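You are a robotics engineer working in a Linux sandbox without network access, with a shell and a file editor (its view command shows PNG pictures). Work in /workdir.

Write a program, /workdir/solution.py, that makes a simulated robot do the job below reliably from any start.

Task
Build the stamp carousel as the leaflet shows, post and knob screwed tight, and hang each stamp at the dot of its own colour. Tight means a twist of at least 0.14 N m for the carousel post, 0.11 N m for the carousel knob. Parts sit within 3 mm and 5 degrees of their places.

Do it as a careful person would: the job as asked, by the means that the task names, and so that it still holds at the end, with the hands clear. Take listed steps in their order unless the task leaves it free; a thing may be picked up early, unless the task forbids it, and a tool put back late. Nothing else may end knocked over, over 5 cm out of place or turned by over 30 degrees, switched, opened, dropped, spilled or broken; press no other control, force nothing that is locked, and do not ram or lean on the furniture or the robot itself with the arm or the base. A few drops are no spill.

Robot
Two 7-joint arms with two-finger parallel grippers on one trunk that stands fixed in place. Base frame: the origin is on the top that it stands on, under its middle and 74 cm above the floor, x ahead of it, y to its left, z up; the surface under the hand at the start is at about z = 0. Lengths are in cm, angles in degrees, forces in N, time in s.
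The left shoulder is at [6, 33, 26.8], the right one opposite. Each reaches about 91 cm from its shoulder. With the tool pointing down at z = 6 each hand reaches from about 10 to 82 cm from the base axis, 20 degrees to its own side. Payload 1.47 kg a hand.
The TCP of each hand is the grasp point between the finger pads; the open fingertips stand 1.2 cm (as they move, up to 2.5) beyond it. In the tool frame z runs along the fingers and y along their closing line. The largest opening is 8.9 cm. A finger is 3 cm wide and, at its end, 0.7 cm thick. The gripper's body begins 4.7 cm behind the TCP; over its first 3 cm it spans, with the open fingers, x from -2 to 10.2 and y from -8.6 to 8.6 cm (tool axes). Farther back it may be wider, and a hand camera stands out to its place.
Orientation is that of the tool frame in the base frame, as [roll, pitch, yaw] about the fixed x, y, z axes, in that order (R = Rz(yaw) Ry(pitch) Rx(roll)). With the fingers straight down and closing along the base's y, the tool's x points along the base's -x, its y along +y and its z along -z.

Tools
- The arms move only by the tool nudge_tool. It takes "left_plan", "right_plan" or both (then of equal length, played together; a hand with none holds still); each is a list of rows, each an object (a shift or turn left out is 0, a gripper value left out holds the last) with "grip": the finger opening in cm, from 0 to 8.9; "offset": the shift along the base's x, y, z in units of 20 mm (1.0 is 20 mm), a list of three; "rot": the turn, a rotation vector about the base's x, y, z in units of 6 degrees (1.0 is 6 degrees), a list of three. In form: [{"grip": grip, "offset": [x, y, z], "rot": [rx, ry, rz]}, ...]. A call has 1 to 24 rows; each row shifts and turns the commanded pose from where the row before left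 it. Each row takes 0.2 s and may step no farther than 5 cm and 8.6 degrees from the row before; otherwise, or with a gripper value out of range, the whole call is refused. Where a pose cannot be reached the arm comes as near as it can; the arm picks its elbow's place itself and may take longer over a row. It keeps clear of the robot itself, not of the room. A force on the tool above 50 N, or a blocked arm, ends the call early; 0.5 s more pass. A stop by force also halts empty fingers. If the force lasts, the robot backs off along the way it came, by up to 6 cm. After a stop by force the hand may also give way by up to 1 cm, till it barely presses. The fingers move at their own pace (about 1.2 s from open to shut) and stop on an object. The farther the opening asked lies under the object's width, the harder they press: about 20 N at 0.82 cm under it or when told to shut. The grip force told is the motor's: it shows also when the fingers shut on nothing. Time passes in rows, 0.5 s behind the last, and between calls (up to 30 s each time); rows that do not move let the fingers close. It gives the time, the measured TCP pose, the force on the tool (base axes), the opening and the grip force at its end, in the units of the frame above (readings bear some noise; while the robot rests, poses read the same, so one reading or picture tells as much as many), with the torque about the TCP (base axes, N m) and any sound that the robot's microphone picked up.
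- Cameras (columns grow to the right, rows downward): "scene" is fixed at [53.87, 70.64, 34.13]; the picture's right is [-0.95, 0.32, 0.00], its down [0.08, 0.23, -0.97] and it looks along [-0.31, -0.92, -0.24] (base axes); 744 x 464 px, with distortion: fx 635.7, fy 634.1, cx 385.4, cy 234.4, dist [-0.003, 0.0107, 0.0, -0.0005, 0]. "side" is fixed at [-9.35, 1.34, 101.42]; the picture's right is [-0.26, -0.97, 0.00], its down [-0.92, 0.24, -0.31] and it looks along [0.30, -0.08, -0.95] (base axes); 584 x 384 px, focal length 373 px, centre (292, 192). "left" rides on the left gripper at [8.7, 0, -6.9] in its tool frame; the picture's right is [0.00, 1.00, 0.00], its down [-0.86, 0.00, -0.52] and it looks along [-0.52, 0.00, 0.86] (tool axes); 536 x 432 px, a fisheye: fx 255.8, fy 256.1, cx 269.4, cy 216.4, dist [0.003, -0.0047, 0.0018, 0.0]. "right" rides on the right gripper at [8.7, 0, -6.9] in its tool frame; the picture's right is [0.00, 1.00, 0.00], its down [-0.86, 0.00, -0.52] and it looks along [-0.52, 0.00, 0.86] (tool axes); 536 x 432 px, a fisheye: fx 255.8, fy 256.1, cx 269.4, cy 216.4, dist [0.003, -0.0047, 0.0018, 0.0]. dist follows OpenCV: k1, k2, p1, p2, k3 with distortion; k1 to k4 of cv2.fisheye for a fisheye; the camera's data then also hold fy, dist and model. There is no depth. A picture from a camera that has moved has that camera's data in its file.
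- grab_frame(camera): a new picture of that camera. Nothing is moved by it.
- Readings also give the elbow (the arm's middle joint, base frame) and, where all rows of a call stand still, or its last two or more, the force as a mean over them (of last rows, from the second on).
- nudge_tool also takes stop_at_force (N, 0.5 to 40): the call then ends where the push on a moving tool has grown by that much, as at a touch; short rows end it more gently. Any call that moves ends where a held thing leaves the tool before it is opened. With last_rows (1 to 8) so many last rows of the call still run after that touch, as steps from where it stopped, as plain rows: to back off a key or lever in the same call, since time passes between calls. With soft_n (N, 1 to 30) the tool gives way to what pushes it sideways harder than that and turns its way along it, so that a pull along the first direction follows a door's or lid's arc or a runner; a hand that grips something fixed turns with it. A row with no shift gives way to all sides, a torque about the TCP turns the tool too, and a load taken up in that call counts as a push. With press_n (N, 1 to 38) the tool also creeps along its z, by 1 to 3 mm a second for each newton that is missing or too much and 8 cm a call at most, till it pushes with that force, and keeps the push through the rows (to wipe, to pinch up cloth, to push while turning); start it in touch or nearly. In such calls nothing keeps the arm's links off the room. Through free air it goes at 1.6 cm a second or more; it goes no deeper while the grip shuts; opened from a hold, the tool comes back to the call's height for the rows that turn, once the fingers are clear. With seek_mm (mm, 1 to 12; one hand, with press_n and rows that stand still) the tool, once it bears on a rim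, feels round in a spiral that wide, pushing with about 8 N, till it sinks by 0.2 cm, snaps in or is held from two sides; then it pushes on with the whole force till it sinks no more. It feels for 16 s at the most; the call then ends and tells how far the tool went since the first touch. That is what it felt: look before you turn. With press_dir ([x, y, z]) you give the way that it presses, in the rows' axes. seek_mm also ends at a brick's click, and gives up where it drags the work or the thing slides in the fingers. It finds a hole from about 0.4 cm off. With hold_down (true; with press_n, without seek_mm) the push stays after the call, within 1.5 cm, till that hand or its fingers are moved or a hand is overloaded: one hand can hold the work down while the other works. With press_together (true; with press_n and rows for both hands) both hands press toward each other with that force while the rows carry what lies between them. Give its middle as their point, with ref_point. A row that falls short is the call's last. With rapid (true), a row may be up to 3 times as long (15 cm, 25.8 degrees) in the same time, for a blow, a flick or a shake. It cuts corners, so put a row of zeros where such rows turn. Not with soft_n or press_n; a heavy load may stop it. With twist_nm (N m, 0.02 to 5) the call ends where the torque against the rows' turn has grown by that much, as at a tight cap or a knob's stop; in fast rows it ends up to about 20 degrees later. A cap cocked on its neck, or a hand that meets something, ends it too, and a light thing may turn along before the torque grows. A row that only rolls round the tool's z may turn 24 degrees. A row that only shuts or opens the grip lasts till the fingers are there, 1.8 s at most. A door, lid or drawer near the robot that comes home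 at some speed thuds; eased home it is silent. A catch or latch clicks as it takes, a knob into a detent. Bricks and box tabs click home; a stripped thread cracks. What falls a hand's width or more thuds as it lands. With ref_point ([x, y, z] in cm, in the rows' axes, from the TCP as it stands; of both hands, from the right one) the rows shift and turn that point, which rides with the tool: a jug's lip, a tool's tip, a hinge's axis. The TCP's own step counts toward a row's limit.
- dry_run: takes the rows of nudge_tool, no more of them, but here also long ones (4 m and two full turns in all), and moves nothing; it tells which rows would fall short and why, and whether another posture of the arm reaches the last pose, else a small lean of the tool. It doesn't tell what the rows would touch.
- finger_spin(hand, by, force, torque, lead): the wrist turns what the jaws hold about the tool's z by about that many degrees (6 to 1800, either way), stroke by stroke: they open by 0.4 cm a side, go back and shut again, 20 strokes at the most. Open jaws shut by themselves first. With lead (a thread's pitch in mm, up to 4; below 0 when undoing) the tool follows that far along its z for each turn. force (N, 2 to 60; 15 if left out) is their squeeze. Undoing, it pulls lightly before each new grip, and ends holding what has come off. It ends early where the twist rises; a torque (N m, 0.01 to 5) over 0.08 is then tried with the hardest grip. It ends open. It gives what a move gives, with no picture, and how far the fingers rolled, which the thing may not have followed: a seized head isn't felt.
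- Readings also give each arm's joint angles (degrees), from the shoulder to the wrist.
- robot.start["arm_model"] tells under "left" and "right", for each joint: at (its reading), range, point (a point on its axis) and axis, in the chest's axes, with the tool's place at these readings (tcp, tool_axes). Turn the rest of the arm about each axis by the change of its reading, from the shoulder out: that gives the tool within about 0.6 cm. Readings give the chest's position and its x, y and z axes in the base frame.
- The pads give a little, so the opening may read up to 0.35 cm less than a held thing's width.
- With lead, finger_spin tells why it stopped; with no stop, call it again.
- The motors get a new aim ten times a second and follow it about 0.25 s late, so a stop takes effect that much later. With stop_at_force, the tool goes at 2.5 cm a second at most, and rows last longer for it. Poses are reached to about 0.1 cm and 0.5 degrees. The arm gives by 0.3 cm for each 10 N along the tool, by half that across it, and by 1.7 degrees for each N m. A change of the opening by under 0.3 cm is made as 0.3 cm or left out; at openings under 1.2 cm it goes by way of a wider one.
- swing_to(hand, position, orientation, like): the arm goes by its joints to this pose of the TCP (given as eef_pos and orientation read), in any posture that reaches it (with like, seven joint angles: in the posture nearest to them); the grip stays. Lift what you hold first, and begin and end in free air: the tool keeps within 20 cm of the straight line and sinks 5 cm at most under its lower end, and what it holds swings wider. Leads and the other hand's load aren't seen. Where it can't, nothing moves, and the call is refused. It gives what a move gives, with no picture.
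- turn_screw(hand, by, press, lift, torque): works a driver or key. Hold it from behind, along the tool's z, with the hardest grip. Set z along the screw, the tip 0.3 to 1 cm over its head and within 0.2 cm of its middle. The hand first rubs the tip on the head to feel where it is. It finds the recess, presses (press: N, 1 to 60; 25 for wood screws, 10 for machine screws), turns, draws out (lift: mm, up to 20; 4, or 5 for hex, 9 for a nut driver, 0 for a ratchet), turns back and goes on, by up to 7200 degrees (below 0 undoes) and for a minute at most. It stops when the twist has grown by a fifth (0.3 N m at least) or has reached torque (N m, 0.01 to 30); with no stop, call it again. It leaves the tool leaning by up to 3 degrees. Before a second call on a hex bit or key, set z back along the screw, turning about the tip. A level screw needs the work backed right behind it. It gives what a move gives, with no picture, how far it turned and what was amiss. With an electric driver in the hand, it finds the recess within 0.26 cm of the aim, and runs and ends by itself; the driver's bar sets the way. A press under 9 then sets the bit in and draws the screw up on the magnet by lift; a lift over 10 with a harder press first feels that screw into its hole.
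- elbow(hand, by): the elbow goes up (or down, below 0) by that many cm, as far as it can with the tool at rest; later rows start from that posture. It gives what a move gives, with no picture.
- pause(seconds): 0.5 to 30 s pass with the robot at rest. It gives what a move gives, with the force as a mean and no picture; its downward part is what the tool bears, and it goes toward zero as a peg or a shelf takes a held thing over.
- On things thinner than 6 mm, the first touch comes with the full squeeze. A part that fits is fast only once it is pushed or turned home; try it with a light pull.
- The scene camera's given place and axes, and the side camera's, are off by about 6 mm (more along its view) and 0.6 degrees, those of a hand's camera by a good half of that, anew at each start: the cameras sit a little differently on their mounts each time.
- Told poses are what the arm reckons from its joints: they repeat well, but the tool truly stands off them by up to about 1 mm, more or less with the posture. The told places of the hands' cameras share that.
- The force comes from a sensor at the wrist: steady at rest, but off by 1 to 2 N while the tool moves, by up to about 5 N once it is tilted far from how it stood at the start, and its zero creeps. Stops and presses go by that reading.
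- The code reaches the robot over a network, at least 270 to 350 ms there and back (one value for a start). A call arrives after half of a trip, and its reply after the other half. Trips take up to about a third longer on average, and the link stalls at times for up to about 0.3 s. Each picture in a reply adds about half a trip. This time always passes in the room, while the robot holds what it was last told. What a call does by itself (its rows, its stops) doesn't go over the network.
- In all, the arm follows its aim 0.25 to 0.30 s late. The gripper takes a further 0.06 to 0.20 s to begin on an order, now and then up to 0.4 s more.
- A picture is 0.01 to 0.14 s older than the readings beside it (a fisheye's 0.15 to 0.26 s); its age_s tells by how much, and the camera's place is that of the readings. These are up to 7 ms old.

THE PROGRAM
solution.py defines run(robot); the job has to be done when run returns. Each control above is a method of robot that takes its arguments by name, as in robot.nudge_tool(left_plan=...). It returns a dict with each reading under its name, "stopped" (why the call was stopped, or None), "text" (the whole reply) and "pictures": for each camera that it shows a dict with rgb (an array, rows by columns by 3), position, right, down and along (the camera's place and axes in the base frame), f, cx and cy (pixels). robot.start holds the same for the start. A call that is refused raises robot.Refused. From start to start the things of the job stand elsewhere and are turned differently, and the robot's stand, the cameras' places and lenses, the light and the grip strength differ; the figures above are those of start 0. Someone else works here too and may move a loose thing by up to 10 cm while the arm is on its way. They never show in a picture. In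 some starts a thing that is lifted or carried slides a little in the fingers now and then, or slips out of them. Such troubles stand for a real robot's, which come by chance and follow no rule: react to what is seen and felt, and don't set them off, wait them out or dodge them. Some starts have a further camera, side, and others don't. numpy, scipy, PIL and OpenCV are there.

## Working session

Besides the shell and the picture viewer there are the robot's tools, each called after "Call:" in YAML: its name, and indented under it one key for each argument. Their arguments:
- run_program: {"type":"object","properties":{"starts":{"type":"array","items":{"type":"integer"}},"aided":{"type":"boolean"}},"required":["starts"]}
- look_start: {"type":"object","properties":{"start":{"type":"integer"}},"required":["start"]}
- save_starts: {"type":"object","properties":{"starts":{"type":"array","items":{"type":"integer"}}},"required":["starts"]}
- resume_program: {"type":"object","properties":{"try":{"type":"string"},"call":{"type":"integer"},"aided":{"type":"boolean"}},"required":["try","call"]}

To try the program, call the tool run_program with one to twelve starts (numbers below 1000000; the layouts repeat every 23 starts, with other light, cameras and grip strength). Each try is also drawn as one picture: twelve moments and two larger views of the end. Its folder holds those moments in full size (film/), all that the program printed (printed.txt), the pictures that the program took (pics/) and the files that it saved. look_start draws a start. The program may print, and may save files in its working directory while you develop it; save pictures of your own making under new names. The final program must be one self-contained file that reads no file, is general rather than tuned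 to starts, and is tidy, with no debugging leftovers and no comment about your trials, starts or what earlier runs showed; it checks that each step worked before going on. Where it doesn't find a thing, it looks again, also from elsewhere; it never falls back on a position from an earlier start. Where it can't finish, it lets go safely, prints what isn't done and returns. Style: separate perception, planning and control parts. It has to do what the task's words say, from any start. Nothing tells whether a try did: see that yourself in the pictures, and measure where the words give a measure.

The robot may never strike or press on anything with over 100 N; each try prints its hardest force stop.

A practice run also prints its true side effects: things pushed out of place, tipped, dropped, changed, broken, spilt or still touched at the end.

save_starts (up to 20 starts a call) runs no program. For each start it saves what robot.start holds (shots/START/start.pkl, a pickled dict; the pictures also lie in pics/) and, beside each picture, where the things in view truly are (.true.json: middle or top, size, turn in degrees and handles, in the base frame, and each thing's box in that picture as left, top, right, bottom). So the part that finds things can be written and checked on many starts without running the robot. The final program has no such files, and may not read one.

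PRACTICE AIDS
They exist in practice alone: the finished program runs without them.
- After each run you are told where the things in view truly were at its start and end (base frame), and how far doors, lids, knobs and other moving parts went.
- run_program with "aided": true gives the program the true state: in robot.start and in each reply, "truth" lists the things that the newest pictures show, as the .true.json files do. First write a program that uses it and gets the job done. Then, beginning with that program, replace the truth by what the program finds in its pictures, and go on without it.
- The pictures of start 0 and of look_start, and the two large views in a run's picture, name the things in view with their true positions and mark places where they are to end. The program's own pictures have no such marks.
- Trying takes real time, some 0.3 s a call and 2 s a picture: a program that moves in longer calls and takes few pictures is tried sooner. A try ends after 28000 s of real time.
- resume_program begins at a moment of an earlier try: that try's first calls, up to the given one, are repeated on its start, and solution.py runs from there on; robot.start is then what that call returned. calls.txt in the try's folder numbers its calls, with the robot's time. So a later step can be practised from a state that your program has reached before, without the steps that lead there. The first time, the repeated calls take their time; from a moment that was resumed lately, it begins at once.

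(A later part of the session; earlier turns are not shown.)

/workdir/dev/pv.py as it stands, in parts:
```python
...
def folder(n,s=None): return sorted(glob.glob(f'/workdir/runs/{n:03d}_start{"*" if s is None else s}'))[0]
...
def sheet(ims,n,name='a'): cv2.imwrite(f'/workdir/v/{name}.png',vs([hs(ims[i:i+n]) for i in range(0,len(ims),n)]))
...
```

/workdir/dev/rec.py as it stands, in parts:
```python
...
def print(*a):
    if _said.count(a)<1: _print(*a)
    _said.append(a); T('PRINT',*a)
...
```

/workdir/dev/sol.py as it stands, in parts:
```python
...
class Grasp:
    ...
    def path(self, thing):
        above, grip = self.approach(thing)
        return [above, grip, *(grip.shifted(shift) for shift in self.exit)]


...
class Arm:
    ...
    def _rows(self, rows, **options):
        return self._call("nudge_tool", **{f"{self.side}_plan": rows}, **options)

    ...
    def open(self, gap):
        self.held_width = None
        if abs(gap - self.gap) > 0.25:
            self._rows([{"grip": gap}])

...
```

Call:
run_program:
  starts: [83,84,85,86,87,88,89,90,91,92]
  aided: false

```text
start 83: the program ran to its end; ended at 1458 s after 640 calls; force stops 0; side effects: none; picture: runs/044_start83/film.png
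truly, at the start (base frame, cm): carousel foot middle [37.8, -28.7, 1.4], turned -69.0 degrees; spacer tube middle [26.6, -25.4, 3.1], turned -16.0 degrees; large fork disc middle [44.3, -10.4, 1.1], turned -84.0 degrees; black knob stamp middle [27.4, -15.8, 3.4], turned -67.0 degrees; yellow knob stamp middle [3.3, -10.8, 3.4], turned 61.0 degrees; blue knob stamp middle [29.9, -42.8, 3.4], turned -92.0 degrees; orange knob stamp middle [21.6, -16.0, 3.4], turned -161.0 degrees; white knob stamp middle [13.9, -44.2, 3.4], turned -164.0 degrees; green knob stamp middle [35.0, -43.7, 3.4], turned -71.0 degrees; purple knob stamp middle [23.9, -36.1, 3.4], turned -139.0 degrees; red knob stamp middle [22.7, -3.3, 3.4], turned 19.0 degrees; small fork disc middle [45.4, -55.5, 1.1], turned 3.0 degrees; pink knob stamp middle [18.8, -38.9, 3.1], turned -96.0 degrees; teal knob stamp middle [48.1, -25.1, 3.1], turned 88.0 degrees; brown knob stamp middle [32.8, -62.6, 3.1], turned 73.0 degrees; grey knob stamp middle [29.3, -5.4, 3.1], turned -75.0 degrees
truly, at the end (base frame, cm): carousel foot middle [37.8, -28.8, 1.4], turned -69.0 degrees; spacer tube middle [37.8, -28.8, 12.9], turned 17.0 degrees; large fork disc middle [37.8, -28.8, 8.7], turned -103.0 degrees; black knob stamp middle [31.4, -27.4, 6.7], turned -103.0 degrees; yellow knob stamp middle [32.2, -32.3, 6.7], turned -57.0 degrees; blue knob stamp middle [36.4, -35.1, 6.7], turned -13.0 degrees; orange knob stamp middle [41.3, -34.3, 6.7], turned 34.0 degrees; white knob stamp middle [44.1, -30.3, 6.7], turned 78.0 degrees; green knob stamp middle [43.2, -25.3, 6.7], turned 123.0 degrees; purple knob stamp middle [39.2, -22.5, 6.7], turned 168.0 degrees; red knob stamp middle [34.4, -23.2, 6.7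], turned -148.0 degrees; small fork disc middle [37.8, -28.8, 17.1], turned -103.0 degrees; pink knob stamp middle [33.4, -27.8, 15.4], turned -103.0 degrees; teal knob stamp middle [36.8, -33.1, 15.4], turned -12.0 degrees; brown knob stamp middle [42.3, -29.8, 15.4], turned 77.0 degrees; grey knob stamp middle [38.8, -24.5, 15.4], turned 166.0 degrees
Trying to hang the teal stamp: the teal stamp hangs off its place.
Trying to hang the brown stamp: the brown stamp hangs off its place.
The carousel is built and all stamps hang.

start 84: the program ran to its end; ended at 1340 s after 580 calls; force stops 0; side effects: none; picture: runs/044_start84/film.png
truly, at the start (base frame, cm): carousel foot middle [29.5, -51.0, 1.4], turned -93.0 degrees; spacer tube middle [39.7, -47.1, 3.1], turned 118.0 degrees; large fork disc middle [40.4, -26.7, 1.1], turned -92.0 degrees; black knob stamp middle [22.1, -29.4, 3.4], turned -54.0 degrees; yellow knob stamp middle [16.9, -16.1, 3.4], turned 126.0 degrees; blue knob stamp middle [27.5, -61.9, 3.4], turned 41.0 degrees; orange knob stamp middle [8.1, -46.7, 3.4], turned 57.0 degrees; white knob stamp middle [9.4, -76.6, 3.4], turned 112.0 degrees; green knob stamp middle [27.5, -70.2, 3.4], turned 45.0 degrees; purple knob stamp middle [12.6, -55.7, 3.4], turned 57.0 degrees; red knob stamp middle [25.3, -18.3, 3.4], turned -97.0 degrees; small fork disc middle [39.7, -65.7, 1.1], turned 173.0 degrees; pink knob stamp middle [10.3, -67.4, 3.1], turned -116.0 degrees; teal knob stamp middle [19.1, -50.2, 3.1], turned -37.0 degrees; brown knob stamp middle [26.3, -85.5, 3.1], turned 8.0 degrees; grey knob stamp middle [15.7, -25.1, 3.1], turned -23.0 degrees
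truly, at the end (base frame, cm): carousel foot middle [29.5, -50.9, 1.4], turned -92.0 degrees; spacer tube middle [29.5, -51.0, 12.9], turned 153.0 degrees; large fork disc middle [29.5, -51.0, 8.7], turned -123.0 degrees; black knob stamp middle [24.1, -47.5, 6.7], turned -123.0 degrees; yellow knob stamp middle [23.1, -52.4, 6.7], turned -79.0 degrees; blue knob stamp middle [25.9, -56.4, 6.7], turned -34.0 degrees; orange knob stamp middle [30.9, -57.5, 6.7], turned 13.0 degrees; white knob stamp middle [34.9, -54.5, 6.7], turned 57.0 degrees; green knob stamp middle [36.0, -49.6, 6.7], turned 103.0 degrees; purple knob stamp middle [33.0, -45.6, 6.7], turned 147.0 degrees; red knob stamp middle [28.1, -44.6, 6.7], turned -168.0 degrees; small fork disc middle [29.5, -51.0, 17.1], turned -123.0 degrees; pink knob stamp middle [25.8, -48.5, 15.4], turned -124.0 degrees; teal knob stamp middle [27.0, -54.8, 15.4], turned -33.0 degrees; brown knob stamp middle [33.4, -53.5, 15.4], turned 57.0 degrees; grey knob stamp middle [32.0, -47.2, 15.4], turned 146.0 degrees
The carousel is built and all stamps hang.

start 85: the program ran to its end; ended at 1557 s after 618 calls; force stops 0; side effects: none; picture: runs/044_start85/film.png
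truly, at the start (base frame, cm): carousel foot middle [35.9, -25.4, 1.4], turned -96.0 degrees; spacer tube middle [41.3, -50.4, 3.1], turned -90.0 degrees; large fork disc middle [43.2, -8.0, 1.1], turned -96.0 degrees; black knob stamp middle [23.6, -18.5, 3.4], turned 71.0 degrees; yellow knob stamp middle [12.0, -5.9, 3.4], turned 134.0 degrees; blue knob stamp middle [24.9, -34.0, 3.4], turned -94.0 degrees; orange knob stamp middle [22.0, -12.5, 3.4], turned -161.0 degrees; white knob stamp middle [11.8, -58.9, 3.4], turned 121.0 degrees; green knob stamp middle [38.6, -45.2, 3.4], turned -80.0 degrees; purple knob stamp middle [25.1, -27.8, 3.4], turned -62.0 degrees; red knob stamp middle [29.7, -1.9, 3.4], turned -122.0 degrees; small fork disc middle [35.1, -59.4, 1.1], turned -6.0 degrees; pink knob stamp middle [16.4, -52.2, 3.1], turned 150.0 degrees; teal knob stamp middle [18.2, -20.0, 3.1], turned -122.0 degrees; brown knob stamp middle [10.5, -41.3, 3.1], turned 70.0 degrees; grey knob stamp middle [19.2, 1.2, 3.1], turned 124.0 degrees
truly, at the end (base frame, cm): carousel foot middle [35.8, -25.5, 1.4], turned -98.0 degrees; spacer tube middle [35.9, -25.5, 12.9], turned -93.0 degrees; large fork disc middle [35.9, -25.5, 8.7], turned -122.0 degrees; black knob stamp middle [30.3, -22.0, 6.7], turned -122.0 degrees; yellow knob stamp middle [29.6, -27.0, 6.7], turned -77.0 degrees; blue knob stamp middle [32.5, -31.0, 6.7], turned -31.0 degrees; orange knob stamp middle [37.5, -31.9, 6.7], turned 13.0 degrees; white knob stamp middle [41.4, -28.9, 6.7], turned 58.0 degrees; green knob stamp middle [42.2, -24.1, 6.7], turned 103.0 degrees; purple knob stamp middle [39.3, -20.0, 6.7], turned 149.0 degrees; red knob stamp middle [34.4, -19.2,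 6.7], turned -167.0 degrees; small fork disc middle [35.9, -25.5, 17.1], turned -122.0 degrees; pink knob stamp middle [32.1, -23.1, 15.4], turned -122.0 degrees; teal knob stamp middle [33.5, -29.2, 15.4], turned -32.0 degrees; brown knob stamp middle [39.7, -27.9, 15.4], turned 58.0 degrees; grey knob stamp middle [38.3, -21.6, 15.4], turned 147.0 degrees
Trying to hang the brown stamp: the arm has no free way there.
Trying to hang the pink stamp: the pink stamp hangs off its place.
The carousel is built and all stamps hang.

start 86: the program ran to its end; ended at 1349 s after 557 calls; force stops 0; side effects: none; picture: runs/044_start86/film.png
truly, at the start (base frame, cm): carousel foot middle [36.4, -16.1, 1.4], turned -97.0 degrees; spacer tube middle [51.0, -19.1, 4.3], turned 170.0 degrees; large fork disc middle [43.5, 2.6, 1.1], turned -87.0 degrees; black knob stamp middle [23.9, -0.4, 3.4], turned -98.0 degrees; yellow knob stamp middle [17.8, 10.7, 3.4], turned 3.0 degrees; blue knob stamp middle [40.9, -30.3, 3.4], turned -47.0 degrees; orange knob stamp middle [23.6, -10.1, 3.4], turned -132.0 degrees; white knob stamp middle [14.2, -42.4, 3.4], turned -117.0 degrees; green knob stamp middle [35.5, -30.1, 3.4], turned 100.0 degrees; purple knob stamp middle [20.3, -27.2, 3.4], turned -120.0 degrees; red knob stamp middle [26.3, 7.9, 3.4], turned -91.0 degrees; small fork disc middle [47.2, -44.0, 1.1], turned -10.0 degrees; pink knob stamp middle [29.0, -48.6, 3.1], turned 14.0 degrees; teal knob stamp middle [31.5, -1.3, 3.1], turned -115.0 degrees; brown knob stamp middle [23.8, -51.6, 3.1], turned 2.0 degrees; grey knob stamp middle [14.0, 1.1, 3.1], turned -124.0 degrees
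truly, at the end (base frame, cm): carousel foot middle [36.4, -16.1, 1.4], turned -99.0 degrees; spacer tube middle [36.4, -16.1, 12.9], turned 150.0 degrees; large fork disc middle [36.4, -16.1, 8.7], turned -80.0 degrees; black knob stamp middle [29.9, -17.2, 6.7], turned -81.0 degrees; yellow knob stamp middle [32.7, -21.3, 6.7], turned -36.0 degrees; blue knob stamp middle [37.5, -22.4, 6.7], turned 10.0 degrees; orange knob stamp middle [41.7, -19.8, 6.7], turned 56.0 degrees; white knob stamp middle [42.7, -14.9, 6.7], turned 99.0 degrees; green knob stamp middle [40.0, -10.8, 6.7], turned 145.0 degrees; purple knob stamp middle [35.2, -9.6, 6.7], turned -169.0 degrees; red knob stamp middle [31.0, -12.4, 6.7], turned -125.0 degrees; small fork disc middle [36.3, -16.1, 17.1], turned -79.0 degrees; pink knob stamp middle [32.0, -17.0, 15.4], turned -80.0 degrees; teal knob stamp middle [37.2, -20.6, 15.4], turned 11.0 degrees; brown knob stamp middle [40.9, -15.2, 15.4], turned 101.0 degrees; grey knob stamp middle [35.5, -11.8, 15.4], turned -170.0 degrees
Trying to hang the white stamp: the arm has no free way there.
Trying to hang the orange stamp: the orange stamp hangs off its place.
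The carousel is built and all stamps hang.

start 87: the program ran to its end; ended at 1463 s after 615 calls; force stops 0; side effects: none; picture: runs/044_start87/film.png
truly, at the start (base frame, cm): carousel foot middle [30.3, -2.1, 1.4], turned -86.0 degrees; spacer tube middle [16.3, 8.9, 3.1], turned 79.0 degrees; large fork disc middle [37.7, 15.8, 1.1], turned -86.0 degrees; black knob stamp middle [25.1, 20.7, 3.4], turned -64.0 degrees; yellow knob stamp middle [6.2, 14.6, 3.4], turned -47.0 degrees; blue knob stamp middle [24.7, -16.6, 3.4], turned 8.0 degrees; orange knob stamp middle [21.0, 8.2, 3.4], turned 127.0 degrees; white knob stamp middle [21.5, -27.9, 3.4], turned -7.0 degrees; green knob stamp middle [31.1, -12.2, 3.4], turned 44.0 degrees; purple knob stamp middle [12.3, -9.2, 3.4], turned 142.0 degrees; red knob stamp middle [31.5, 27.4, 3.4], turned 174.0 degrees; small fork disc middle [49.0, -27.8, 1.1], turned 57.0 degrees; pink knob stamp middle [4.8, -13.7, 3.1], turned -60.0 degrees; teal knob stamp middle [26.3, 10.0, 3.1], turned 138.0 degrees; brown knob stamp middle [22.8, -22.8, 3.1], turned -116.0 degrees; grey knob stamp middle [9.7, 5.8, 3.1], turned -113.0 degrees
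truly, at the end (base frame, cm): carousel foot middle [30.3, -2.1, 1.4], turned -87.0 degrees; spacer tube middle [30.3, -2.1, 12.9], turned 53.0 degrees; large fork disc middle [30.3, -2.2, 8.7], turned -87.0 degrees; black knob stamp middle [23.9, -2.5, 6.7], turned -88.0 degrees; yellow knob stamp middle [26.1, -7.0, 6.7], turned -42.0 degrees; blue knob stamp middle [30.7, -8.8, 6.7], turned 2.0 degrees; orange knob stamp middle [35.1, -6.5, 6.7], turned 48.0 degrees; white knob stamp middle [36.8, -1.7, 6.7], turned 93.0 degrees; green knob stamp middle [34.6, 2.6, 6.7], turned 138.0 degrees; purple knob stamp middle [29.9, 4.3, 6.7], turned -177.0 degrees; red knob stamp middle [25.6, 2.1, 6.7], turned -132.0 degrees; small fork disc middle [30.3, -2.2, 17.1], turned -87.0 degrees; pink knob stamp middle [25.9, -2.5, 15.4], turned -87.0 degrees; teal knob stamp middle [30.5, -6.7, 15.4], turned 2.0 degrees; brown knob stamp middle [34.7, -2.0, 15.4], turned 94.0 degrees; grey knob stamp middle [30.1, 2.3, 15.4], turned -177.0 degrees
Trying to hang the purple stamp: the purple stamp hangs off its place.
Trying to hang the pink stamp: the carousel is no longer in its place.
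The carousel is built and all stamps hang.

start 88: the program ran to its end; ended at 1448 s after 629 calls; force stops 0; side effects: none; picture: runs/044_start88/film.png
truly, at the start (base frame, cm): carousel foot middle [31.5, -24.8, 1.4], turned -83.0 degrees; spacer tube middle [49.9, -29.1, 3.1], turned -150.0 degrees; large fork disc middle [38.6, -3.9, 1.1], turned -85.0 degrees; black knob stamp middle [25.2, -7.2, 3.4], turned 93.0 degrees; yellow knob stamp middle [5.2, -9.1, 3.4], turned 33.0 degrees; blue knob stamp middle [33.0, -35.6, 3.4], turned 77.0 degrees; orange knob stamp middle [16.0, -29.2, 3.4], turned 138.0 degrees; white knob stamp middle [15.2, -45.7, 3.4], turned -143.0 degrees; green knob stamp middle [26.0, -48.1, 3.4], turned 124.0 degrees; purple knob stamp middle [27.5, -41.7, 3.4], turned -50.0 degrees; red knob stamp middle [11.1, -1.6, 3.4], turned -175.0 degrees; small fork disc middle [41.3, -47.0, 1.1], turned -5.0 degrees; pink knob stamp middle [21.1, -54.6, 3.1], turned 39.0 degrees; teal knob stamp middle [20.4, -17.2, 3.1], turned -59.0 degrees; brown knob stamp middle [39.1, -57.9, 3.1], turned -90.0 degrees; grey knob stamp middle [18.0, 1.1, 3.1], turned -162.0 degrees
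truly, at the end (base frame, cm): carousel foot middle [31.5, -24.8, 1.4], turned -83.0 degrees; spacer tube middle [31.5, -24.8, 12.9], turned -132.0 degrees; large fork disc middle [31.5, -24.8, 8.7], turned -82.0 degrees; black knob stamp middle [25.1, -25.7, 6.7], turned -82.0 degrees; yellow knob stamp middle [27.6, -29.9, 6.7], turned -36.0 degrees; blue knob stamp middle [32.5, -31.3, 6.7], turned 8.0 degrees; orange knob stamp middle [36.7, -28.7, 6.7], turned 51.0 degrees; white knob stamp middle [38.0, -23.9, 6.7], turned 97.0 degrees; green knob stamp middle [35.3, -19.5, 6.7], turned 143.0 degrees; purple knob stamp middle [30.7, -18.4, 6.7], turned -171.0 degrees; red knob stamp middle [26.4, -20.9, 6.7], turned -128.0 degrees; small fork disc middle [31.5, -24.8, 17.1], turned -81.0 degrees; pink knob stamp middle [27.1, -25.4, 15.4], turned -83.0 degrees; teal knob stamp middle [32.2, -29.2, 15.4], turned 7.0 degrees; brown knob stamp middle [36.0, -24.1, 15.4], turned 100.0 degrees; grey knob stamp middle [30.9, -20.3, 15.4], turned -172.0 degrees
Trying to make room round the foot: the fingers did not find the knob.
Trying to hang the purple stamp: the purple stamp hangs off its place.
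Trying to hang the pink stamp: the pink stamp hangs off its place.
The carousel is built and all stamps hang.

start 89: the program ran to its end; ended at 3301 s after 1427 calls; force stops 0; side effects: none; picture: runs/044_start89/film.png
truly, at the start (base frame, cm): carousel foot middle [33.7, -29.3, 1.4], turned -82.0 degrees; spacer tube middle [44.8, -27.9, 3.1], turned 72.0 degrees; large fork disc middle [41.1, -10.6, 1.1], turned -81.0 degrees; black knob stamp middle [28.0, -10.2, 3.4], turned -136.0 degrees; yellow knob stamp middle [10.4, -5.8, 3.4], turned 105.0 degrees; blue knob stamp middle [29.5, -41.7, 3.4], turned 170.0 degrees; orange knob stamp middle [19.9, -26.4, 3.4], turned 10.0 degrees; white knob stamp middle [19.9, -59.2, 3.4], turned 35.0 degrees; green knob stamp middle [30.6, -55.6, 3.4], turned 147.0 degrees; purple knob stamp middle [15.0, -47.8, 3.4], turned -72.0 degrees; red knob stamp middle [16.3, -5.3, 3.4], turned -3.0 degrees; small fork disc middle [46.6, -51.6, 1.1], turned -121.0 degrees; pink knob stamp middle [23.0, -42.6, 3.1], turned -119.0 degrees; teal knob stamp middle [27.2, -20.1, 3.1], turned -53.0 degrees; brown knob stamp middle [34.2, -61.3, 3.1], turned 4.0 degrees; grey knob stamp middle [4.4, -20.6, 3.1], turned 69.0 degrees
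truly, at the end (base frame, cm): carousel foot middle [32.0, -29.4, 1.4], turned -84.0 degrees; spacer tube middle [32.1, -29.4, 12.9], turned -4.0 degrees; large fork disc middle [32.0, -29.4, 8.7], turned -101.0 degrees; black knob stamp middle [38.0, -57.1, 3.4], turned -135.0 degrees; yellow knob stamp middle [26.7, -33.1, 6.7], turned -55.0 degrees; blue knob stamp middle [30.8, -35.8, 6.7], turned -11.0 degrees; orange knob stamp middle [35.7, -34.7, 6.7], turned -15.0 degrees; white knob stamp middle [48.3, -26.2, 1.9], turned 116.0 degrees; green knob stamp middle [45.5, -24.7, 1.1], turned 120.0 degrees; purple knob stamp middle [33.3, -22.9, 6.7], turned 169.0 degrees; red knob stamp middle [28.4, -23.9, 6.7], turned -145.0 degrees; small fork disc middle [32.0, -29.4, 17.1], turned -100.0 degrees; pink knob stamp middle [27.7, -28.6, 15.4], turned -99.0 degrees; teal knob stamp middle [31.2, -33.8, 15.4], turned -11.0 degrees; brown knob stamp middle [36.4, -30.1, 15.4], turned 79.0 degrees; grey knob stamp middle [32.8, -25.1, 15.4], turned 170.0 degrees
green stamp: the green stamp hangs off its place.
Trying to screw the knob tight: the carousel is no longer in its place.
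Trying to screw the knob tight: the knob does not take the twist.
Trying to hang the blue stamp: the arm has no free way there.
Trying to hang the white stamp: the white stamp can't be moved to a free spot.
Trying to hang the black stamp: the arm has no free way there.
Trying to hang the black stamp: the arm has no free way there.
Trying to hang the black stamp: the arm has no free way there.
Trying to hang the black stamp: the arm has no free way there.
Trying to hang the black stamp: the arm has no free way there.
Trying to hang the black stamp: the arm has no free way there.
Trying to hang the black stamp: the arm has no free way there.
Trying to hang the black stamp: the arm has no free way there.
Trying to hang the red stamp: the arm has no free way there.
Trying to hang the green stamp: the green stamp can't be moved to a free spot.
Trying to hang the yellow stamp: the arm has no free way there.
Trying to hang the white stamp: the white stamp can't be moved to a free spot.
Trying to hang the black stamp: the arm has no free way there.
Trying to hang the black stamp: the arm has no free way there.
Trying to hang the black stamp: the arm has no free way there.
Trying to hang the black stamp: the arm has no free way there.
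Trying to hang the black stamp: the arm has no free way there.
Trying to hang the black stamp: the arm has no free way there.
Trying to hang the black stamp: the arm has no free way there.
Trying to hang the black stamp: the arm has no free way there.
Trying to hang the green stamp: the green stamp can't be moved to a free spot.
Trying to hang the white stamp: the white stamp can't be moved to a free spot.
Trying to hang the black stamp: the arm has no free way there.
Trying to hang the black stamp: the arm has no free way there.
Trying to hang the black stamp: the arm has no free way there.
Trying to hang the black stamp: the arm has no free way there.
Trying to hang the black stamp: the arm has no free way there.
Trying to hang the black stamp: the arm has no free way there.
Trying to hang the black stamp: the arm has no free way there.
Trying to hang the black stamp: the arm has no free way there.
Trying to hang the green stamp: the green stamp can't be moved to a free spot.
Stopping: not all stamps would go to their places.
Not done: white stamp not in place, green stamp not in place, black stamp not in place.

start 90: the program ran to its end; ended at 1588 s after 682 calls; force stops 0; side effects: none; picture: runs/044_start90/film.png
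truly, at the start (base frame, cm): carousel foot middle [37.1, -41.3, 1.4], turned -81.0 degrees; spacer tube middle [24.8, -37.1, 3.1], turned -174.0 degrees; large fork disc middle [42.4, -22.8, 1.1], turned -73.0 degrees; black knob stamp middle [28.7, -18.6, 3.4], turned -114.0 degrees; yellow knob stamp middle [12.6, -6.2, 3.4], turned 116.0 degrees; blue knob stamp middle [24.7, -45.0, 3.4], turned 33.0 degrees; orange knob stamp middle [23.4, -28.5, 3.4], turned 67.0 degrees; white knob stamp middle [12.1, -60.9, 3.4], turned -139.0 degrees; green knob stamp middle [28.7, -50.8, 3.4], turned -79.0 degrees; purple knob stamp middle [14.0, -41.7, 3.4], turned 2.0 degrees; red knob stamp middle [37.4, -8.6, 3.4], turned 65.0 degrees; small fork disc middle [47.9, -61.5, 1.1], turned -88.0 degrees; pink knob stamp middle [27.9, -61.3, 3.1], turned -179.0 degrees; teal knob stamp middle [29.3, -30.2, 3.1], turned -77.0 degrees; brown knob stamp middle [36.4, -67.0, 3.1], turned 178.0 degrees; grey knob stamp middle [14.1, -22.7, 3.1], turned 101.0 degrees
truly, at the end (base frame, cm): carousel foot middle [37.2, -41.2, 1.4], turned -81.0 degrees; spacer tube middle [37.1, -41.2, 12.9], turned 145.0 degrees; large fork disc middle [37.2, -41.2, 8.7], turned -101.0 degrees; black knob stamp middle [30.8, -39.9, 6.7], turned -101.0 degrees; yellow knob stamp middle [31.8, -44.7, 6.7], turned -58.0 degrees; blue knob stamp middle [35.9, -47.5, 6.7], turned -11.0 degrees; orange knob stamp middle [40.8, -46.6, 6.7], turned 34.0 degrees; white knob stamp middle [43.5, -42.4, 6.7], turned 77.0 degrees; green knob stamp middle [42.6, -37.5, 6.7], turned 123.0 degrees; purple knob stamp middle [38.4, -34.8, 6.7], turned 169.0 degrees; red knob stamp middle [33.5, -35.7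, 6.7], turned -146.0 degrees; small fork disc middle [37.2, -41.2, 17.1], turned -102.0 degrees; pink knob stamp middle [32.8, -40.2, 15.4], turned -102.0 degrees; teal knob stamp middle [36.2, -45.5, 15.4], turned -11.0 degrees; brown knob stamp middle [41.7, -42.1, 15.4], turned 78.0 degrees; grey knob stamp middle [38.1, -36.8, 15.4], turned 168.0 degrees
Trying to hang the purple stamp: the purple stamp hangs off its place.
Trying to hang the purple stamp: the purple stamp hangs off its place.
Trying to hang the red stamp: the red stamp hangs off its place.
Trying to hang the grey stamp: the grey stamp hangs off its place.
Trying to hang the brown stamp: the part slipped out of the fingers.
Trying to hang the brown stamp: the arm has no free way there.
Trying to hang the brown stamp: the arm has no free way there.
The carousel is built and all stamps hang.

start 91: the program ran to its end; ended at 1437 s after 606 calls; force stops 0; side effects: none; picture: runs/044_start91/film.png
truly, at the start (base frame, cm): carousel foot middle [31.1, -7.9, 1.4], turned -87.0 degrees; spacer tube middle [23.0, -35.5, 3.1], turned -128.0 degrees; large fork disc middle [38.2, 11.7, 1.1], turned -86.0 degrees; black knob stamp middle [25.8, 10.4, 3.4], turned -176.0 degrees; yellow knob stamp middle [14.3, 15.5, 3.4], turned -163.0 degrees; blue knob stamp middle [30.7, -20.3, 3.4], turned 166.0 degrees; orange knob stamp middle [19.5, 5.1, 3.4], turned -148.0 degrees; white knob stamp middle [29.0, -29.4, 3.4], turned -96.0 degrees; green knob stamp middle [30.6, -36.2, 3.4], turned 60.0 degrees; purple knob stamp middle [14.1, -20.3, 3.4], turned 58.0 degrees; red knob stamp middle [16.7, 21.3, 3.4], turned -89.0 degrees; small fork disc middle [41.1, -37.8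, 1.1], turned 86.0 degrees; pink knob stamp middle [22.5, -30.2, 3.1], turned -164.0 degrees; teal knob stamp middle [26.7, 1.1, 3.1], turned -89.0 degrees; brown knob stamp middle [30.6, -41.7, 3.1], turned 0.0 degrees; grey knob stamp middle [20.7, 15.0, 3.1], turned -42.0 degrees
truly, at the end (base frame, cm): carousel foot middle [31.1, -7.9, 1.4], turned -88.0 degrees; spacer tube middle [31.2, -7.9, 12.9], turned -175.0 degrees; large fork disc middle [31.1, -8.0, 8.7], turned -67.0 degrees; black knob stamp middle [25.1, -10.5, 6.7], turned -66.0 degrees; yellow knob stamp middle [28.7, -13.9, 6.7], turned -22.0 degrees; blue knob stamp middle [33.7, -14.1, 6.7], turned 22.0 degrees; orange knob stamp middle [37.2, -10.4, 6.7], turned 68.0 degrees; white knob stamp middle [37.0, -5.5, 6.7], turned 112.0 degrees; green knob stamp middle [33.6, -2.0, 6.7], turned 157.0 degrees; purple knob stamp middle [28.6, -2.1, 6.7], turned -158.0 degrees; red knob stamp middle [25.0, -5.5, 6.7], turned -111.0 degrees; small fork disc middle [31.1, -7.9, 17.1], turned -67.0 degrees; pink knob stamp middle [27.1, -9.7, 15.4], turned -68.0 degrees; teal knob stamp middle [32.9, -12.0, 15.4], turned 22.0 degrees; brown knob stamp middle [35.3, -6.1, 15.4], turned 111.0 degrees; grey knob stamp middle [29.4, -3.8, 15.4], turned -158.0 degrees
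Trying to put the post on: the part slipped out of the fingers.
Trying to hang the pink stamp: the arm has no free way there.
The carousel is built and all stamps hang.

start 92: the program ran to its end; ended at 1418 s after 580 calls; force stops 0; side effects: none; picture: runs/044_start92/film.png
truly, at the start (base frame, cm): carousel foot middle [36.2, -13.7, 1.4], turned -167.0 degrees; spacer tube middle [50.0, -21.6, 3.1], turned 51.0 degrees; large fork disc middle [42.9, 8.7, 1.1], turned -83.0 degrees; black knob stamp middle [30.0, 7.7, 3.4], turned 59.0 degrees; yellow knob stamp middle [15.8, 18.9, 3.4], turned -64.0 degrees; blue knob stamp middle [35.1, -25.2, 3.4], turned -2.0 degrees; orange knob stamp middle [21.8, 1.6, 3.4], turned -119.0 degrees; white knob stamp middle [20.0, -36.1, 3.4], turned -61.0 degrees; green knob stamp middle [41.0, -28.3, 3.4], turned -12.0 degrees; purple knob stamp middle [21.3, -21.3, 3.4], turned -135.0 degrees; red knob stamp middle [29.3, 16.4, 3.4], turned 70.0 degrees; small fork disc middle [43.5, -39.8, 1.1], turned -89.0 degrees; pink knob stamp middle [27.0, -35.1, 3.1], turned 7.0 degrees; teal knob stamp middle [19.0, -4.3, 3.1], turned 63.0 degrees; brown knob stamp middle [27.7, -40.1, 3.1], turned -174.0 degrees; grey knob stamp middle [8.2, 1.1, 3.1], turned -20.0 degrees
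truly, at the end (base frame, cm): carousel foot middle [36.1, -13.7, 1.4], turned -167.0 degrees; spacer tube middle [36.2, -13.7, 12.9], turned 31.0 degrees; large fork disc middle [36.2, -13.7, 8.7], turned -40.0 degrees; black knob stamp middle [31.9, -18.7, 6.7], turned -39.0 degrees; yellow knob stamp middle [36.8, -20.1, 6.7], turned 5.0 degrees; blue knob stamp middle [41.1, -17.8, 6.7], turned 49.0 degrees; orange knob stamp middle [42.7, -13.0, 6.7], turned 95.0 degrees; white knob stamp middle [40.4, -8.7, 6.7], turned 139.0 degrees; green knob stamp middle [35.7, -7.2, 6.7], turned -175.0 degrees; purple knob stamp middle [31.2, -9.4, 6.7], turned -131.0 degrees; red knob stamp middle [29.7, -14.3, 6.7], turned -86.0 degrees; small fork disc middle [36.2, -13.7, 17.1], turned -39.0 degrees; pink knob stamp middle [33.2, -17.3, 15.4], turned -41.0 degrees; teal knob stamp middle [39.7, -16.6, 15.4], turned 50.0 degrees; brown knob stamp middle [38.9, -10.2, 15.4], turned 140.0 degrees; grey knob stamp middle [32.7, -10.8, 15.4], turned -130.0 degrees
Trying to hang the white stamp: the arm has no free way there.
Trying to hang the grey stamp: the arm has no free way there.
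The carousel is built and all stamps hang.
```

```bash
cd /workdir && cp solution.py dev/solution_044.py && head -12 runs/044_start89/printed.txt; head -3 runs/044_start89/calls.txt | cut -c1-300; grep -n "finger_spin" runs/044_start89/calls.txt | cut -c1-260
```

```text
Trying to hang the purple stamp: the part slipped out of the fingers.
Trying to hang the purple stamp: the arm has no free way there.
Trying to hang the purple stamp: the arm has no free way there.
Trying to hang the purple stamp: the purple stamp hangs off its place.
Trying to hang the green stamp: the green stamp hangs off its place.
Trying to screw the knob tight: the carousel is no longer in its place.
Trying to screw the knob tight: the knob does not take the twist.
Trying to hang the blue stamp: the arm has no free way there.
Trying to hang the white stamp: the white stamp can't be moved to a free spot.
Trying to hang the black stamp: the arm has no free way there.
Trying to hang the black stamp: the arm has no free way there.
Trying to hang the black stamp: the arm has no free way there.
1 1.2 s pause
2 1.5 s grab_frame
3 7.5 s swing_to
89:89 264.4 s finger_spin
90:90 313.2 s finger_spin
530:530 1246.2 s finger_spin
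531:531 1323.3 s finger_spin
532:532 1383.9 s finger_spin
533:533 1386.8 s finger_spin
544:544 1411.3 s finger_spin
628:628 1572.6 s finger_spin
```

View /workdir/runs/044_start89/film.png

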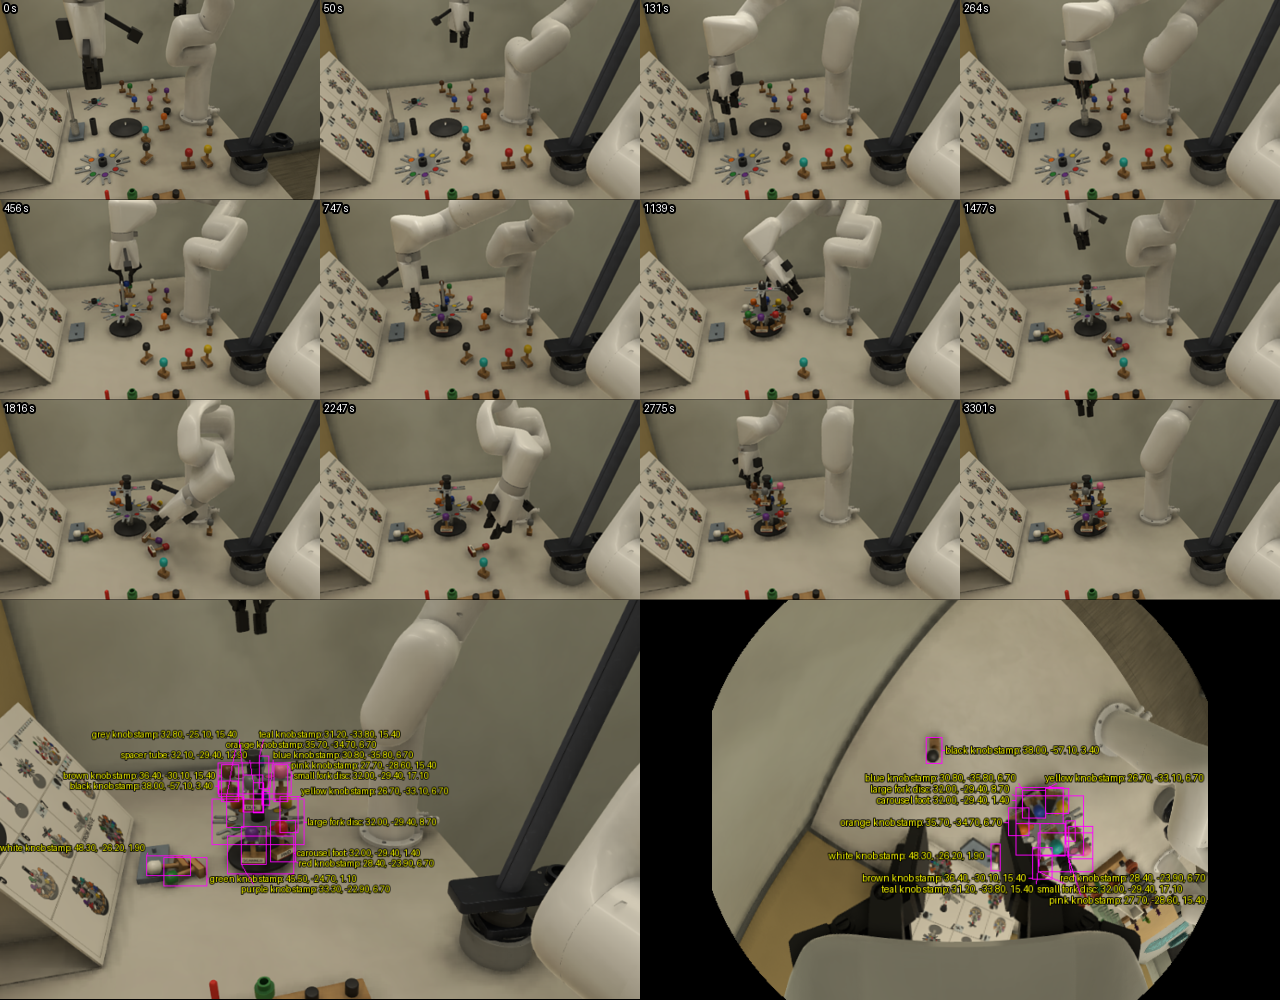

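```bash
cd /workdir && sed -n 495,632p runs/044_start89/calls.txt | sed 's/ s / /; s/nudge_tool/N/; s/grab_frame/PIC/; s/swing_to/S/; s/pause/p/' | tr '\n' ';' | cut -c1-3500; echo; ls runs/044_start89/pics | sort -n | head -8; grep -c grab_frame <(head -530 runs/044_start89/calls.txt)
```

```text
495 1130.5 p;496 1130.8 PIC;497 1133.2 N;498 1134.8 S;499 1136.1 S;500 1137.4 p;501 1137.7 PIC;502 1139.2 N;503 1143.0 N;504 1144.7 N;505 1148.7 N;506 1150.4 S;507 1152.1 S;508 1153.4 p;509 1153.7 PIC;510 1155.3 N;511 1156.3 N;512 1160.0 N;513 1163.6 N;514 1166.3 N;515 1167.3 N;516 1168.4 N;517 1169.7 p;518 1170.8 N;519 1172.1 p;520 1173.1 N;521 1174.6 N;522 1176.4 N;523 1177.8 S;524 1179.3 S;525 1180.7 p;526 1181.0 PIC;527 1182.3 N;528 1184.7 N;529 1186.6 N;530 1246.2 finger_spin;531 1323.3 finger_spin;532 1383.9 finger_spin;533 1386.8 finger_spin;534 1389.5 N;535 1391.2 N;536 1396.1 S;537 1399.4 S;538 1400.7 p;539 1401.0 PIC;540 1403.5 N;541 1404.8 p;542 1405.1 PIC;543 1407.1 N;544 1411.3 finger_spin;545 1413.9 N;546 1416.0 S;547 1417.3 p;548 1417.6 PIC;549 1423.7 S;550 1425.0 p;551 1425.3 PIC;552 1432.4 S;553 1433.7 p;554 1434.0 PIC;555 1440.2 S;556 1441.5 p;557 1441.8 PIC;558 1444.6 S;559 1445.9 p;560 1446.2 PIC;561 1448.1 S;562 1449.5 p;563 1449.8 PIC;564 1451.9 S;565 1453.3 p;566 1453.6 PIC;567 1456.0 S;568 1457.4 p;569 1457.7 PIC;570 1463.8 S;571 1465.1 p;572 1465.4 PIC;573 1476.6 N;574 1483.3 S;575 1484.7 p;576 1485.0 PIC;577 1486.4 N;578 1488.9 N;579 1490.5 N;580 1491.6 N;581 1492.8 N;582 1494.1 p;583 1495.6 N;584 1496.9 p;585 1498.2 N;586 1499.8 N;587 1501.1 N;588 1502.4 p;589 1503.9 N;590 1505.2 p;591 1506.4 N;592 1508.1 N;593 1509.3 N;594 1510.6 p;595 1512.1 N;596 1513.4 p;597 1514.6 N;598 1516.3 N;599 1517.5 N;600 1518.8 p;601 1520.3 N;602 1521.6 p;603 1522.9 N;604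 1524.7 N;605 1526.0 N;606 1527.3 p;607 1528.7 N;608 1530.0 p;609 1531.3 N;610 1532.9 N;611 1534.2 N;612 1535.5 p;613 1536.9 N;614 1538.2 p;615 1539.5 N;616 1541.3 N;617 1542.6 N;618 1544.0 p;619 1545.4 N;620 1546.7 p;621 1548.0 N;622 1549.6 N;623 1550.9 N;624 1552.2 p;625 1553.7 N;626 1555.0 p;627 1556.2 N;628 1572.6 finger_spin;629 1575.3 N;630 1577.7 S;631 1579.0 S;632 1580.3 p;

000_left.json
000_left.png
000_right.json
000_right.png
000_scene.json
000_scene.png
000_side.json
000_side.png
90
```

```bash
cd /workdir/dev && cat > t_pics.py <<'EOF'
"t_pics.py run start calls...: sheet of the pictures at these calls (no log needed)"
from pv import *
d=folder(int(sys.argv[1]),int(sys.argv[2])); calls=[int(l.split()[0]) for l in open(d+'/calls.txt') if 'grab_frame' in l]
files=[f for f in sorted(glob.glob(d+'/pics/*.png'),key=lambda f:int(os.path.basename(f).split('_')[0])) if int(os.path.basename(f).split('_')[0])>0]
ims=[]
for c in sys.argv[3:]:
    im=cv2.imread(files[calls.index(int(c))]); cv2.putText(im,c,(4,16),0,.55,(0,255,255),2); ims.append(im)
sheet(ims,3)
EOF
python3 t_pics.py 44 89 509 526 539 542 548 576
cat > ../solution.py <<'EOF'
def show(r):
    print({k:v for k,v in r.items() if k.startswith('right_') and 'joint' not in k and 'elbow' not in k or k in('stopped','heard','fingers rolled','strokes','clock')}, r['text'][-330:].replace('\n',' / '))
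def tr(robot):
    r=robot.grab_frame(camera='scene'); print([(t['name'][:6],t['centre'],t['yaw'],t['tilt']) for t in r['truth'] if t['name'][:5] in('carou','small','white','black')])
def run(robot):
    show(robot.start); tr(robot)
    for i in range(4):
        show(robot.finger_spin(hand='right',by=900,lead=1.0,torque=0.155)); tr(robot)
EOF
```

```text
(no output)
```

View /workdir/v/a.png

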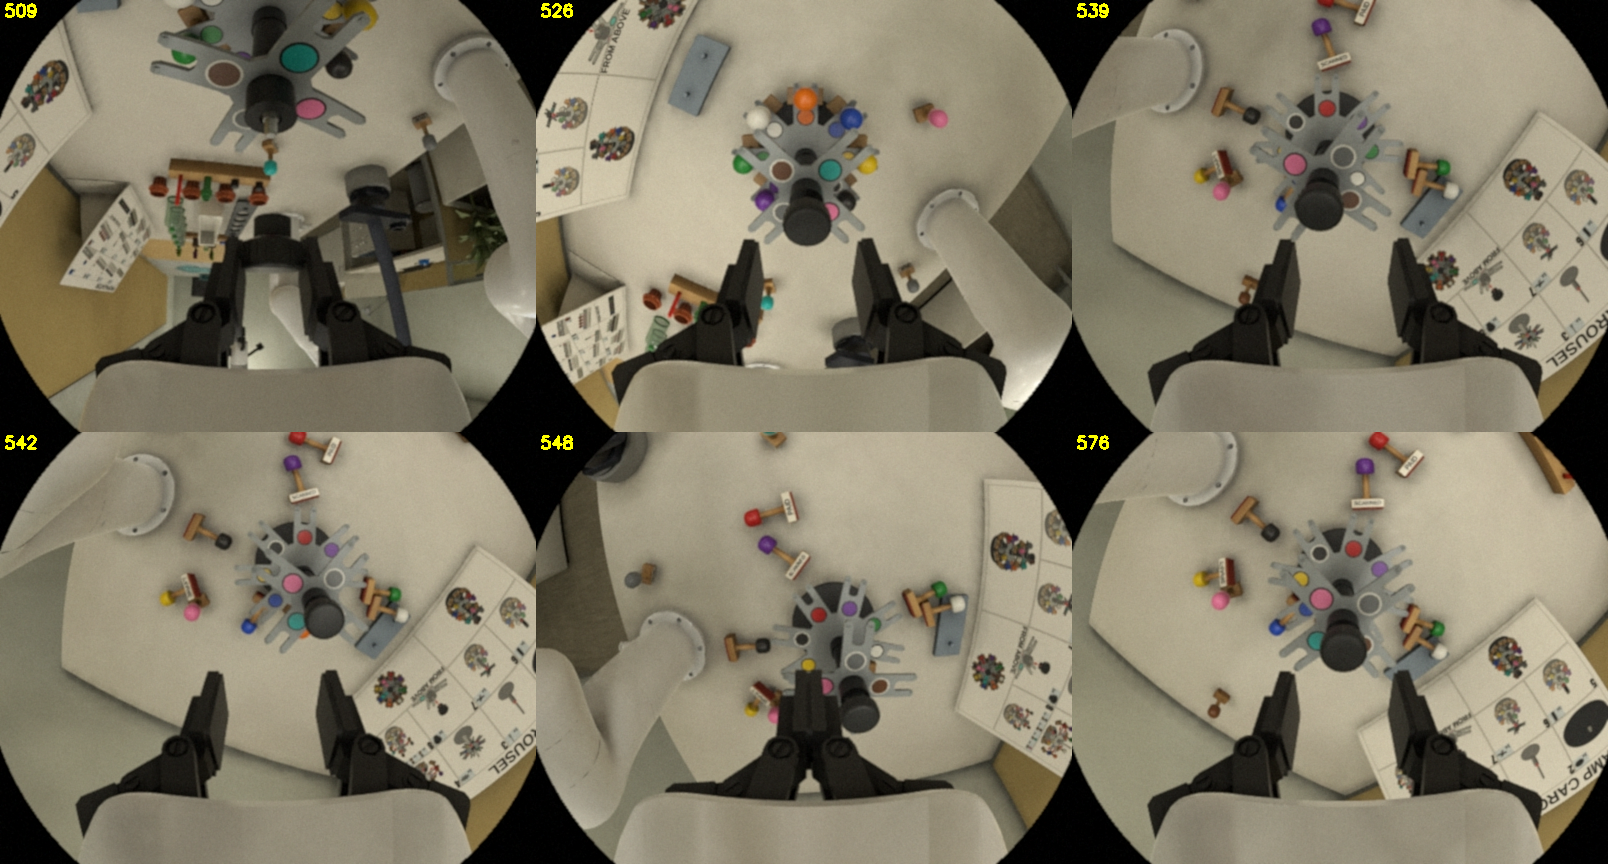

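Call:
resume_program:
  try: "044_start89"
  call: 529
  aided: true

```text
start 89: the program ran to its end; ended at 1433 s after 9 calls; force stops 0; side effects: none; picture: runs/045_start89/film.png
truly, at the start (base frame, cm): carousel foot middle [33.7, -29.3, 1.4], turned -82.0 degrees; spacer tube middle [44.8, -27.9, 3.1], turned 72.0 degrees; large fork disc middle [41.1, -10.6, 1.1], turned -81.0 degrees; black knob stamp middle [28.0, -10.2, 3.4], turned -136.0 degrees; yellow knob stamp middle [10.4, -5.8, 3.4], turned 105.0 degrees; blue knob stamp middle [29.5, -41.7, 3.4], turned 170.0 degrees; orange knob stamp middle [19.9, -26.4, 3.4], turned 10.0 degrees; white knob stamp middle [19.9, -59.2, 3.4], turned 35.0 degrees; green knob stamp middle [30.6, -55.6, 3.4], turned 147.0 degrees; purple knob stamp middle [15.0, -47.8, 3.4], turned -72.0 degrees; red knob stamp middle [16.3, -5.3, 3.4], turned -3.0 degrees; small fork disc middle [46.6, -51.6, 1.1], turned -121.0 degrees; pink knob stamp middle [23.0, -42.6, 3.1], turned -119.0 degrees; teal knob stamp middle [27.2, -20.1, 3.1], turned -53.0 degrees; brown knob stamp middle [34.2, -61.3, 3.1], turned 4.0 degrees; grey knob stamp middle [4.4, -20.6, 3.1], turned 69.0 degrees
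truly, at the end (base frame, cm): carousel foot middle [33.7, -29.3, 1.4], turned -82.0 degrees; spacer tube middle [33.7, -29.3, 12.9], turned -14.0 degrees; large fork disc middle [33.7, -29.3, 8.7], turned -101.0 degrees; black knob stamp middle [27.3, -27.9, 6.7], turned -101.0 degrees; yellow knob stamp middle [28.3, -32.8, 6.7], turned -56.0 degrees; blue knob stamp middle [32.5, -35.6, 6.7], turned -11.0 degrees; orange knob stamp middle [37.3, -34.7, 6.7], turned 33.0 degrees; white knob stamp middle [40.1, -30.6, 6.7], turned 79.0 degrees; green knob stamp middle [39.1, -25.7, 6.7], turned 125.0 degrees; purple knob stamp middle [35.0, -23.0, 6.7], turned 169.0 degrees; red knob stamp middle [30.1, -23.9, 6.7], turned -146.0 degrees; small fork disc middle [33.7, -29.3, 17.1], turned -101.0 degrees; pink knob stamp middle [23.0, -42.6, 3.1], turned -119.0 degrees; teal knob stamp middle [24.0, -3.2, 3.1], turned -46.0 degrees; brown knob stamp middle [34.2, -61.3, 3.1], turned 4.0 degrees; grey knob stamp middle [4.4, -20.6, 3.1], turned 69.0 degrees
, 0.7, 64.9], 'right_contact_force': [-0.3, -0.4, -0.1], 'right_mean force': [-0.1, -0.43, -0.03], 'right_moment': [0.08, -0.06, -0.04], 'right_finger_gap': 4.39, 'right_finger_force': 0.1, 'fingers rolled': 621.0, 'strokes': 5} [-0.1, -0.43, -0.03] / right_moment: [0.08, -0.06, -0.04] / right_finger_gap: 4.39 / right_finger_force: 0.1 / right_joint angles: [6.3, -38.8, 1.8, 152.9, 0.1, 65.5, -57.3] / right_elbow: [-8.2, -34.41, 52.9] / chest position: [0.0, 0.01, 26.8] / chest axes: [[1.0, 0.0, 0.0], [0.0, 1.0, 0.0], [0.0, 0.0, 1.0]] / fingers rolled: 621.0 / strokes: 5
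[('carous', [33.7, -29.3, 1.4], -82.0, 0), ('black ', [27.3, -27.9, 6.7], -101.0, 0), ('white ', [40.1, -30.6, 6.7], 79.0, 0), ('small ', [33.7, -29.3, 17.1], -101.0, 0)]
{'stopped': None, 'clock': 1401.8, 'right_eef_pos': [33.7, -29.3, 20.95], 'right_orientation': [-179.5, 1.0, 145.0], 'right_contact_force': [-0.1, -0.5, 0.0], 'right_mean force': [-0.36, -0.48, 0.05], 'right_moment': [0.09, -0.03, -0.04], 'right_finger_gap': 4.39, 'right_finger_force': 0.0, 'fingers rolled': 820.0, 'strokes': 5} 36, -0.48, 0.05] / right_moment: [0.09, -0.03, -0.04] / right_finger_gap: 4.39 / right_finger_force: 0.0 / right_joint angles: [-64.1, -73.2, 52.0, 148.6, 48.7, 92.4, 175.1] / right_elbow: [-2.11, -6.79, 38.4] / chest position: [0.0, 0.01, 26.8] / chest axes: [[1.0, 0.0, 0.0], [0.0, 1.0, 0.0], [0.0, 0.0, 1.0]] / fingers rolled: 820.0 / strokes: 5
[('carous', [33.7, -29.3, 1.4], -82.0, 0), ('black ', [27.3, -27.9, 6.7], -101.0, 0), ('white ', [40.1, -30.6, 6.7], 79.0, 0), ('small ', [33.7, -29.3, 17.1], -101.0, 0)]
{'stopped': 'the twist at the wrist rose to the torque asked for', 'clock': 1432.2, 'right_eef_pos': [33.69, -29.32, 20.98], 'right_orientation': [179.5, -1.0, -65.1], 'right_contact_force': [-0.3, -0.2, -0.1], 'right_mean force': [-0.09, -0.3, -0.09], 'right_moment': [0.05, -0.07, -0.03], 'right_finger_gap': 4.39, 'right_finger_force': 0.1, 'fingers rolled': 21.0, 'strokes': 2} nger_gap: 4.39 / right_finger_force: 0.1 / right_joint angles: [-24.0, -43.2, 28.2, 152.3, 19.1, 68.5, 55.2] / right_elbow: [-8.2, -23.91, 51.31] / chest position: [0.0, 0.01, 26.8] / chest axes: [[1.0, 0.0, 0.0], [0.0, 1.0, 0.0], [0.0, 0.0, 1.0]] / fingers rolled: 21.0 / strokes: 2 / stopped: the twist at the wrist rose to the torque asked for
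[('carous', [33.7, -29.3, 1.4], -82.0, 0), ('black ', [27.3, -27.9, 6.7], -101.0, 0), ('white ', [40.1, -30.6, 6.7], 79.0, 0), ('small ', [33.7, -29.3, 17.1], -101.0, 0)]
```

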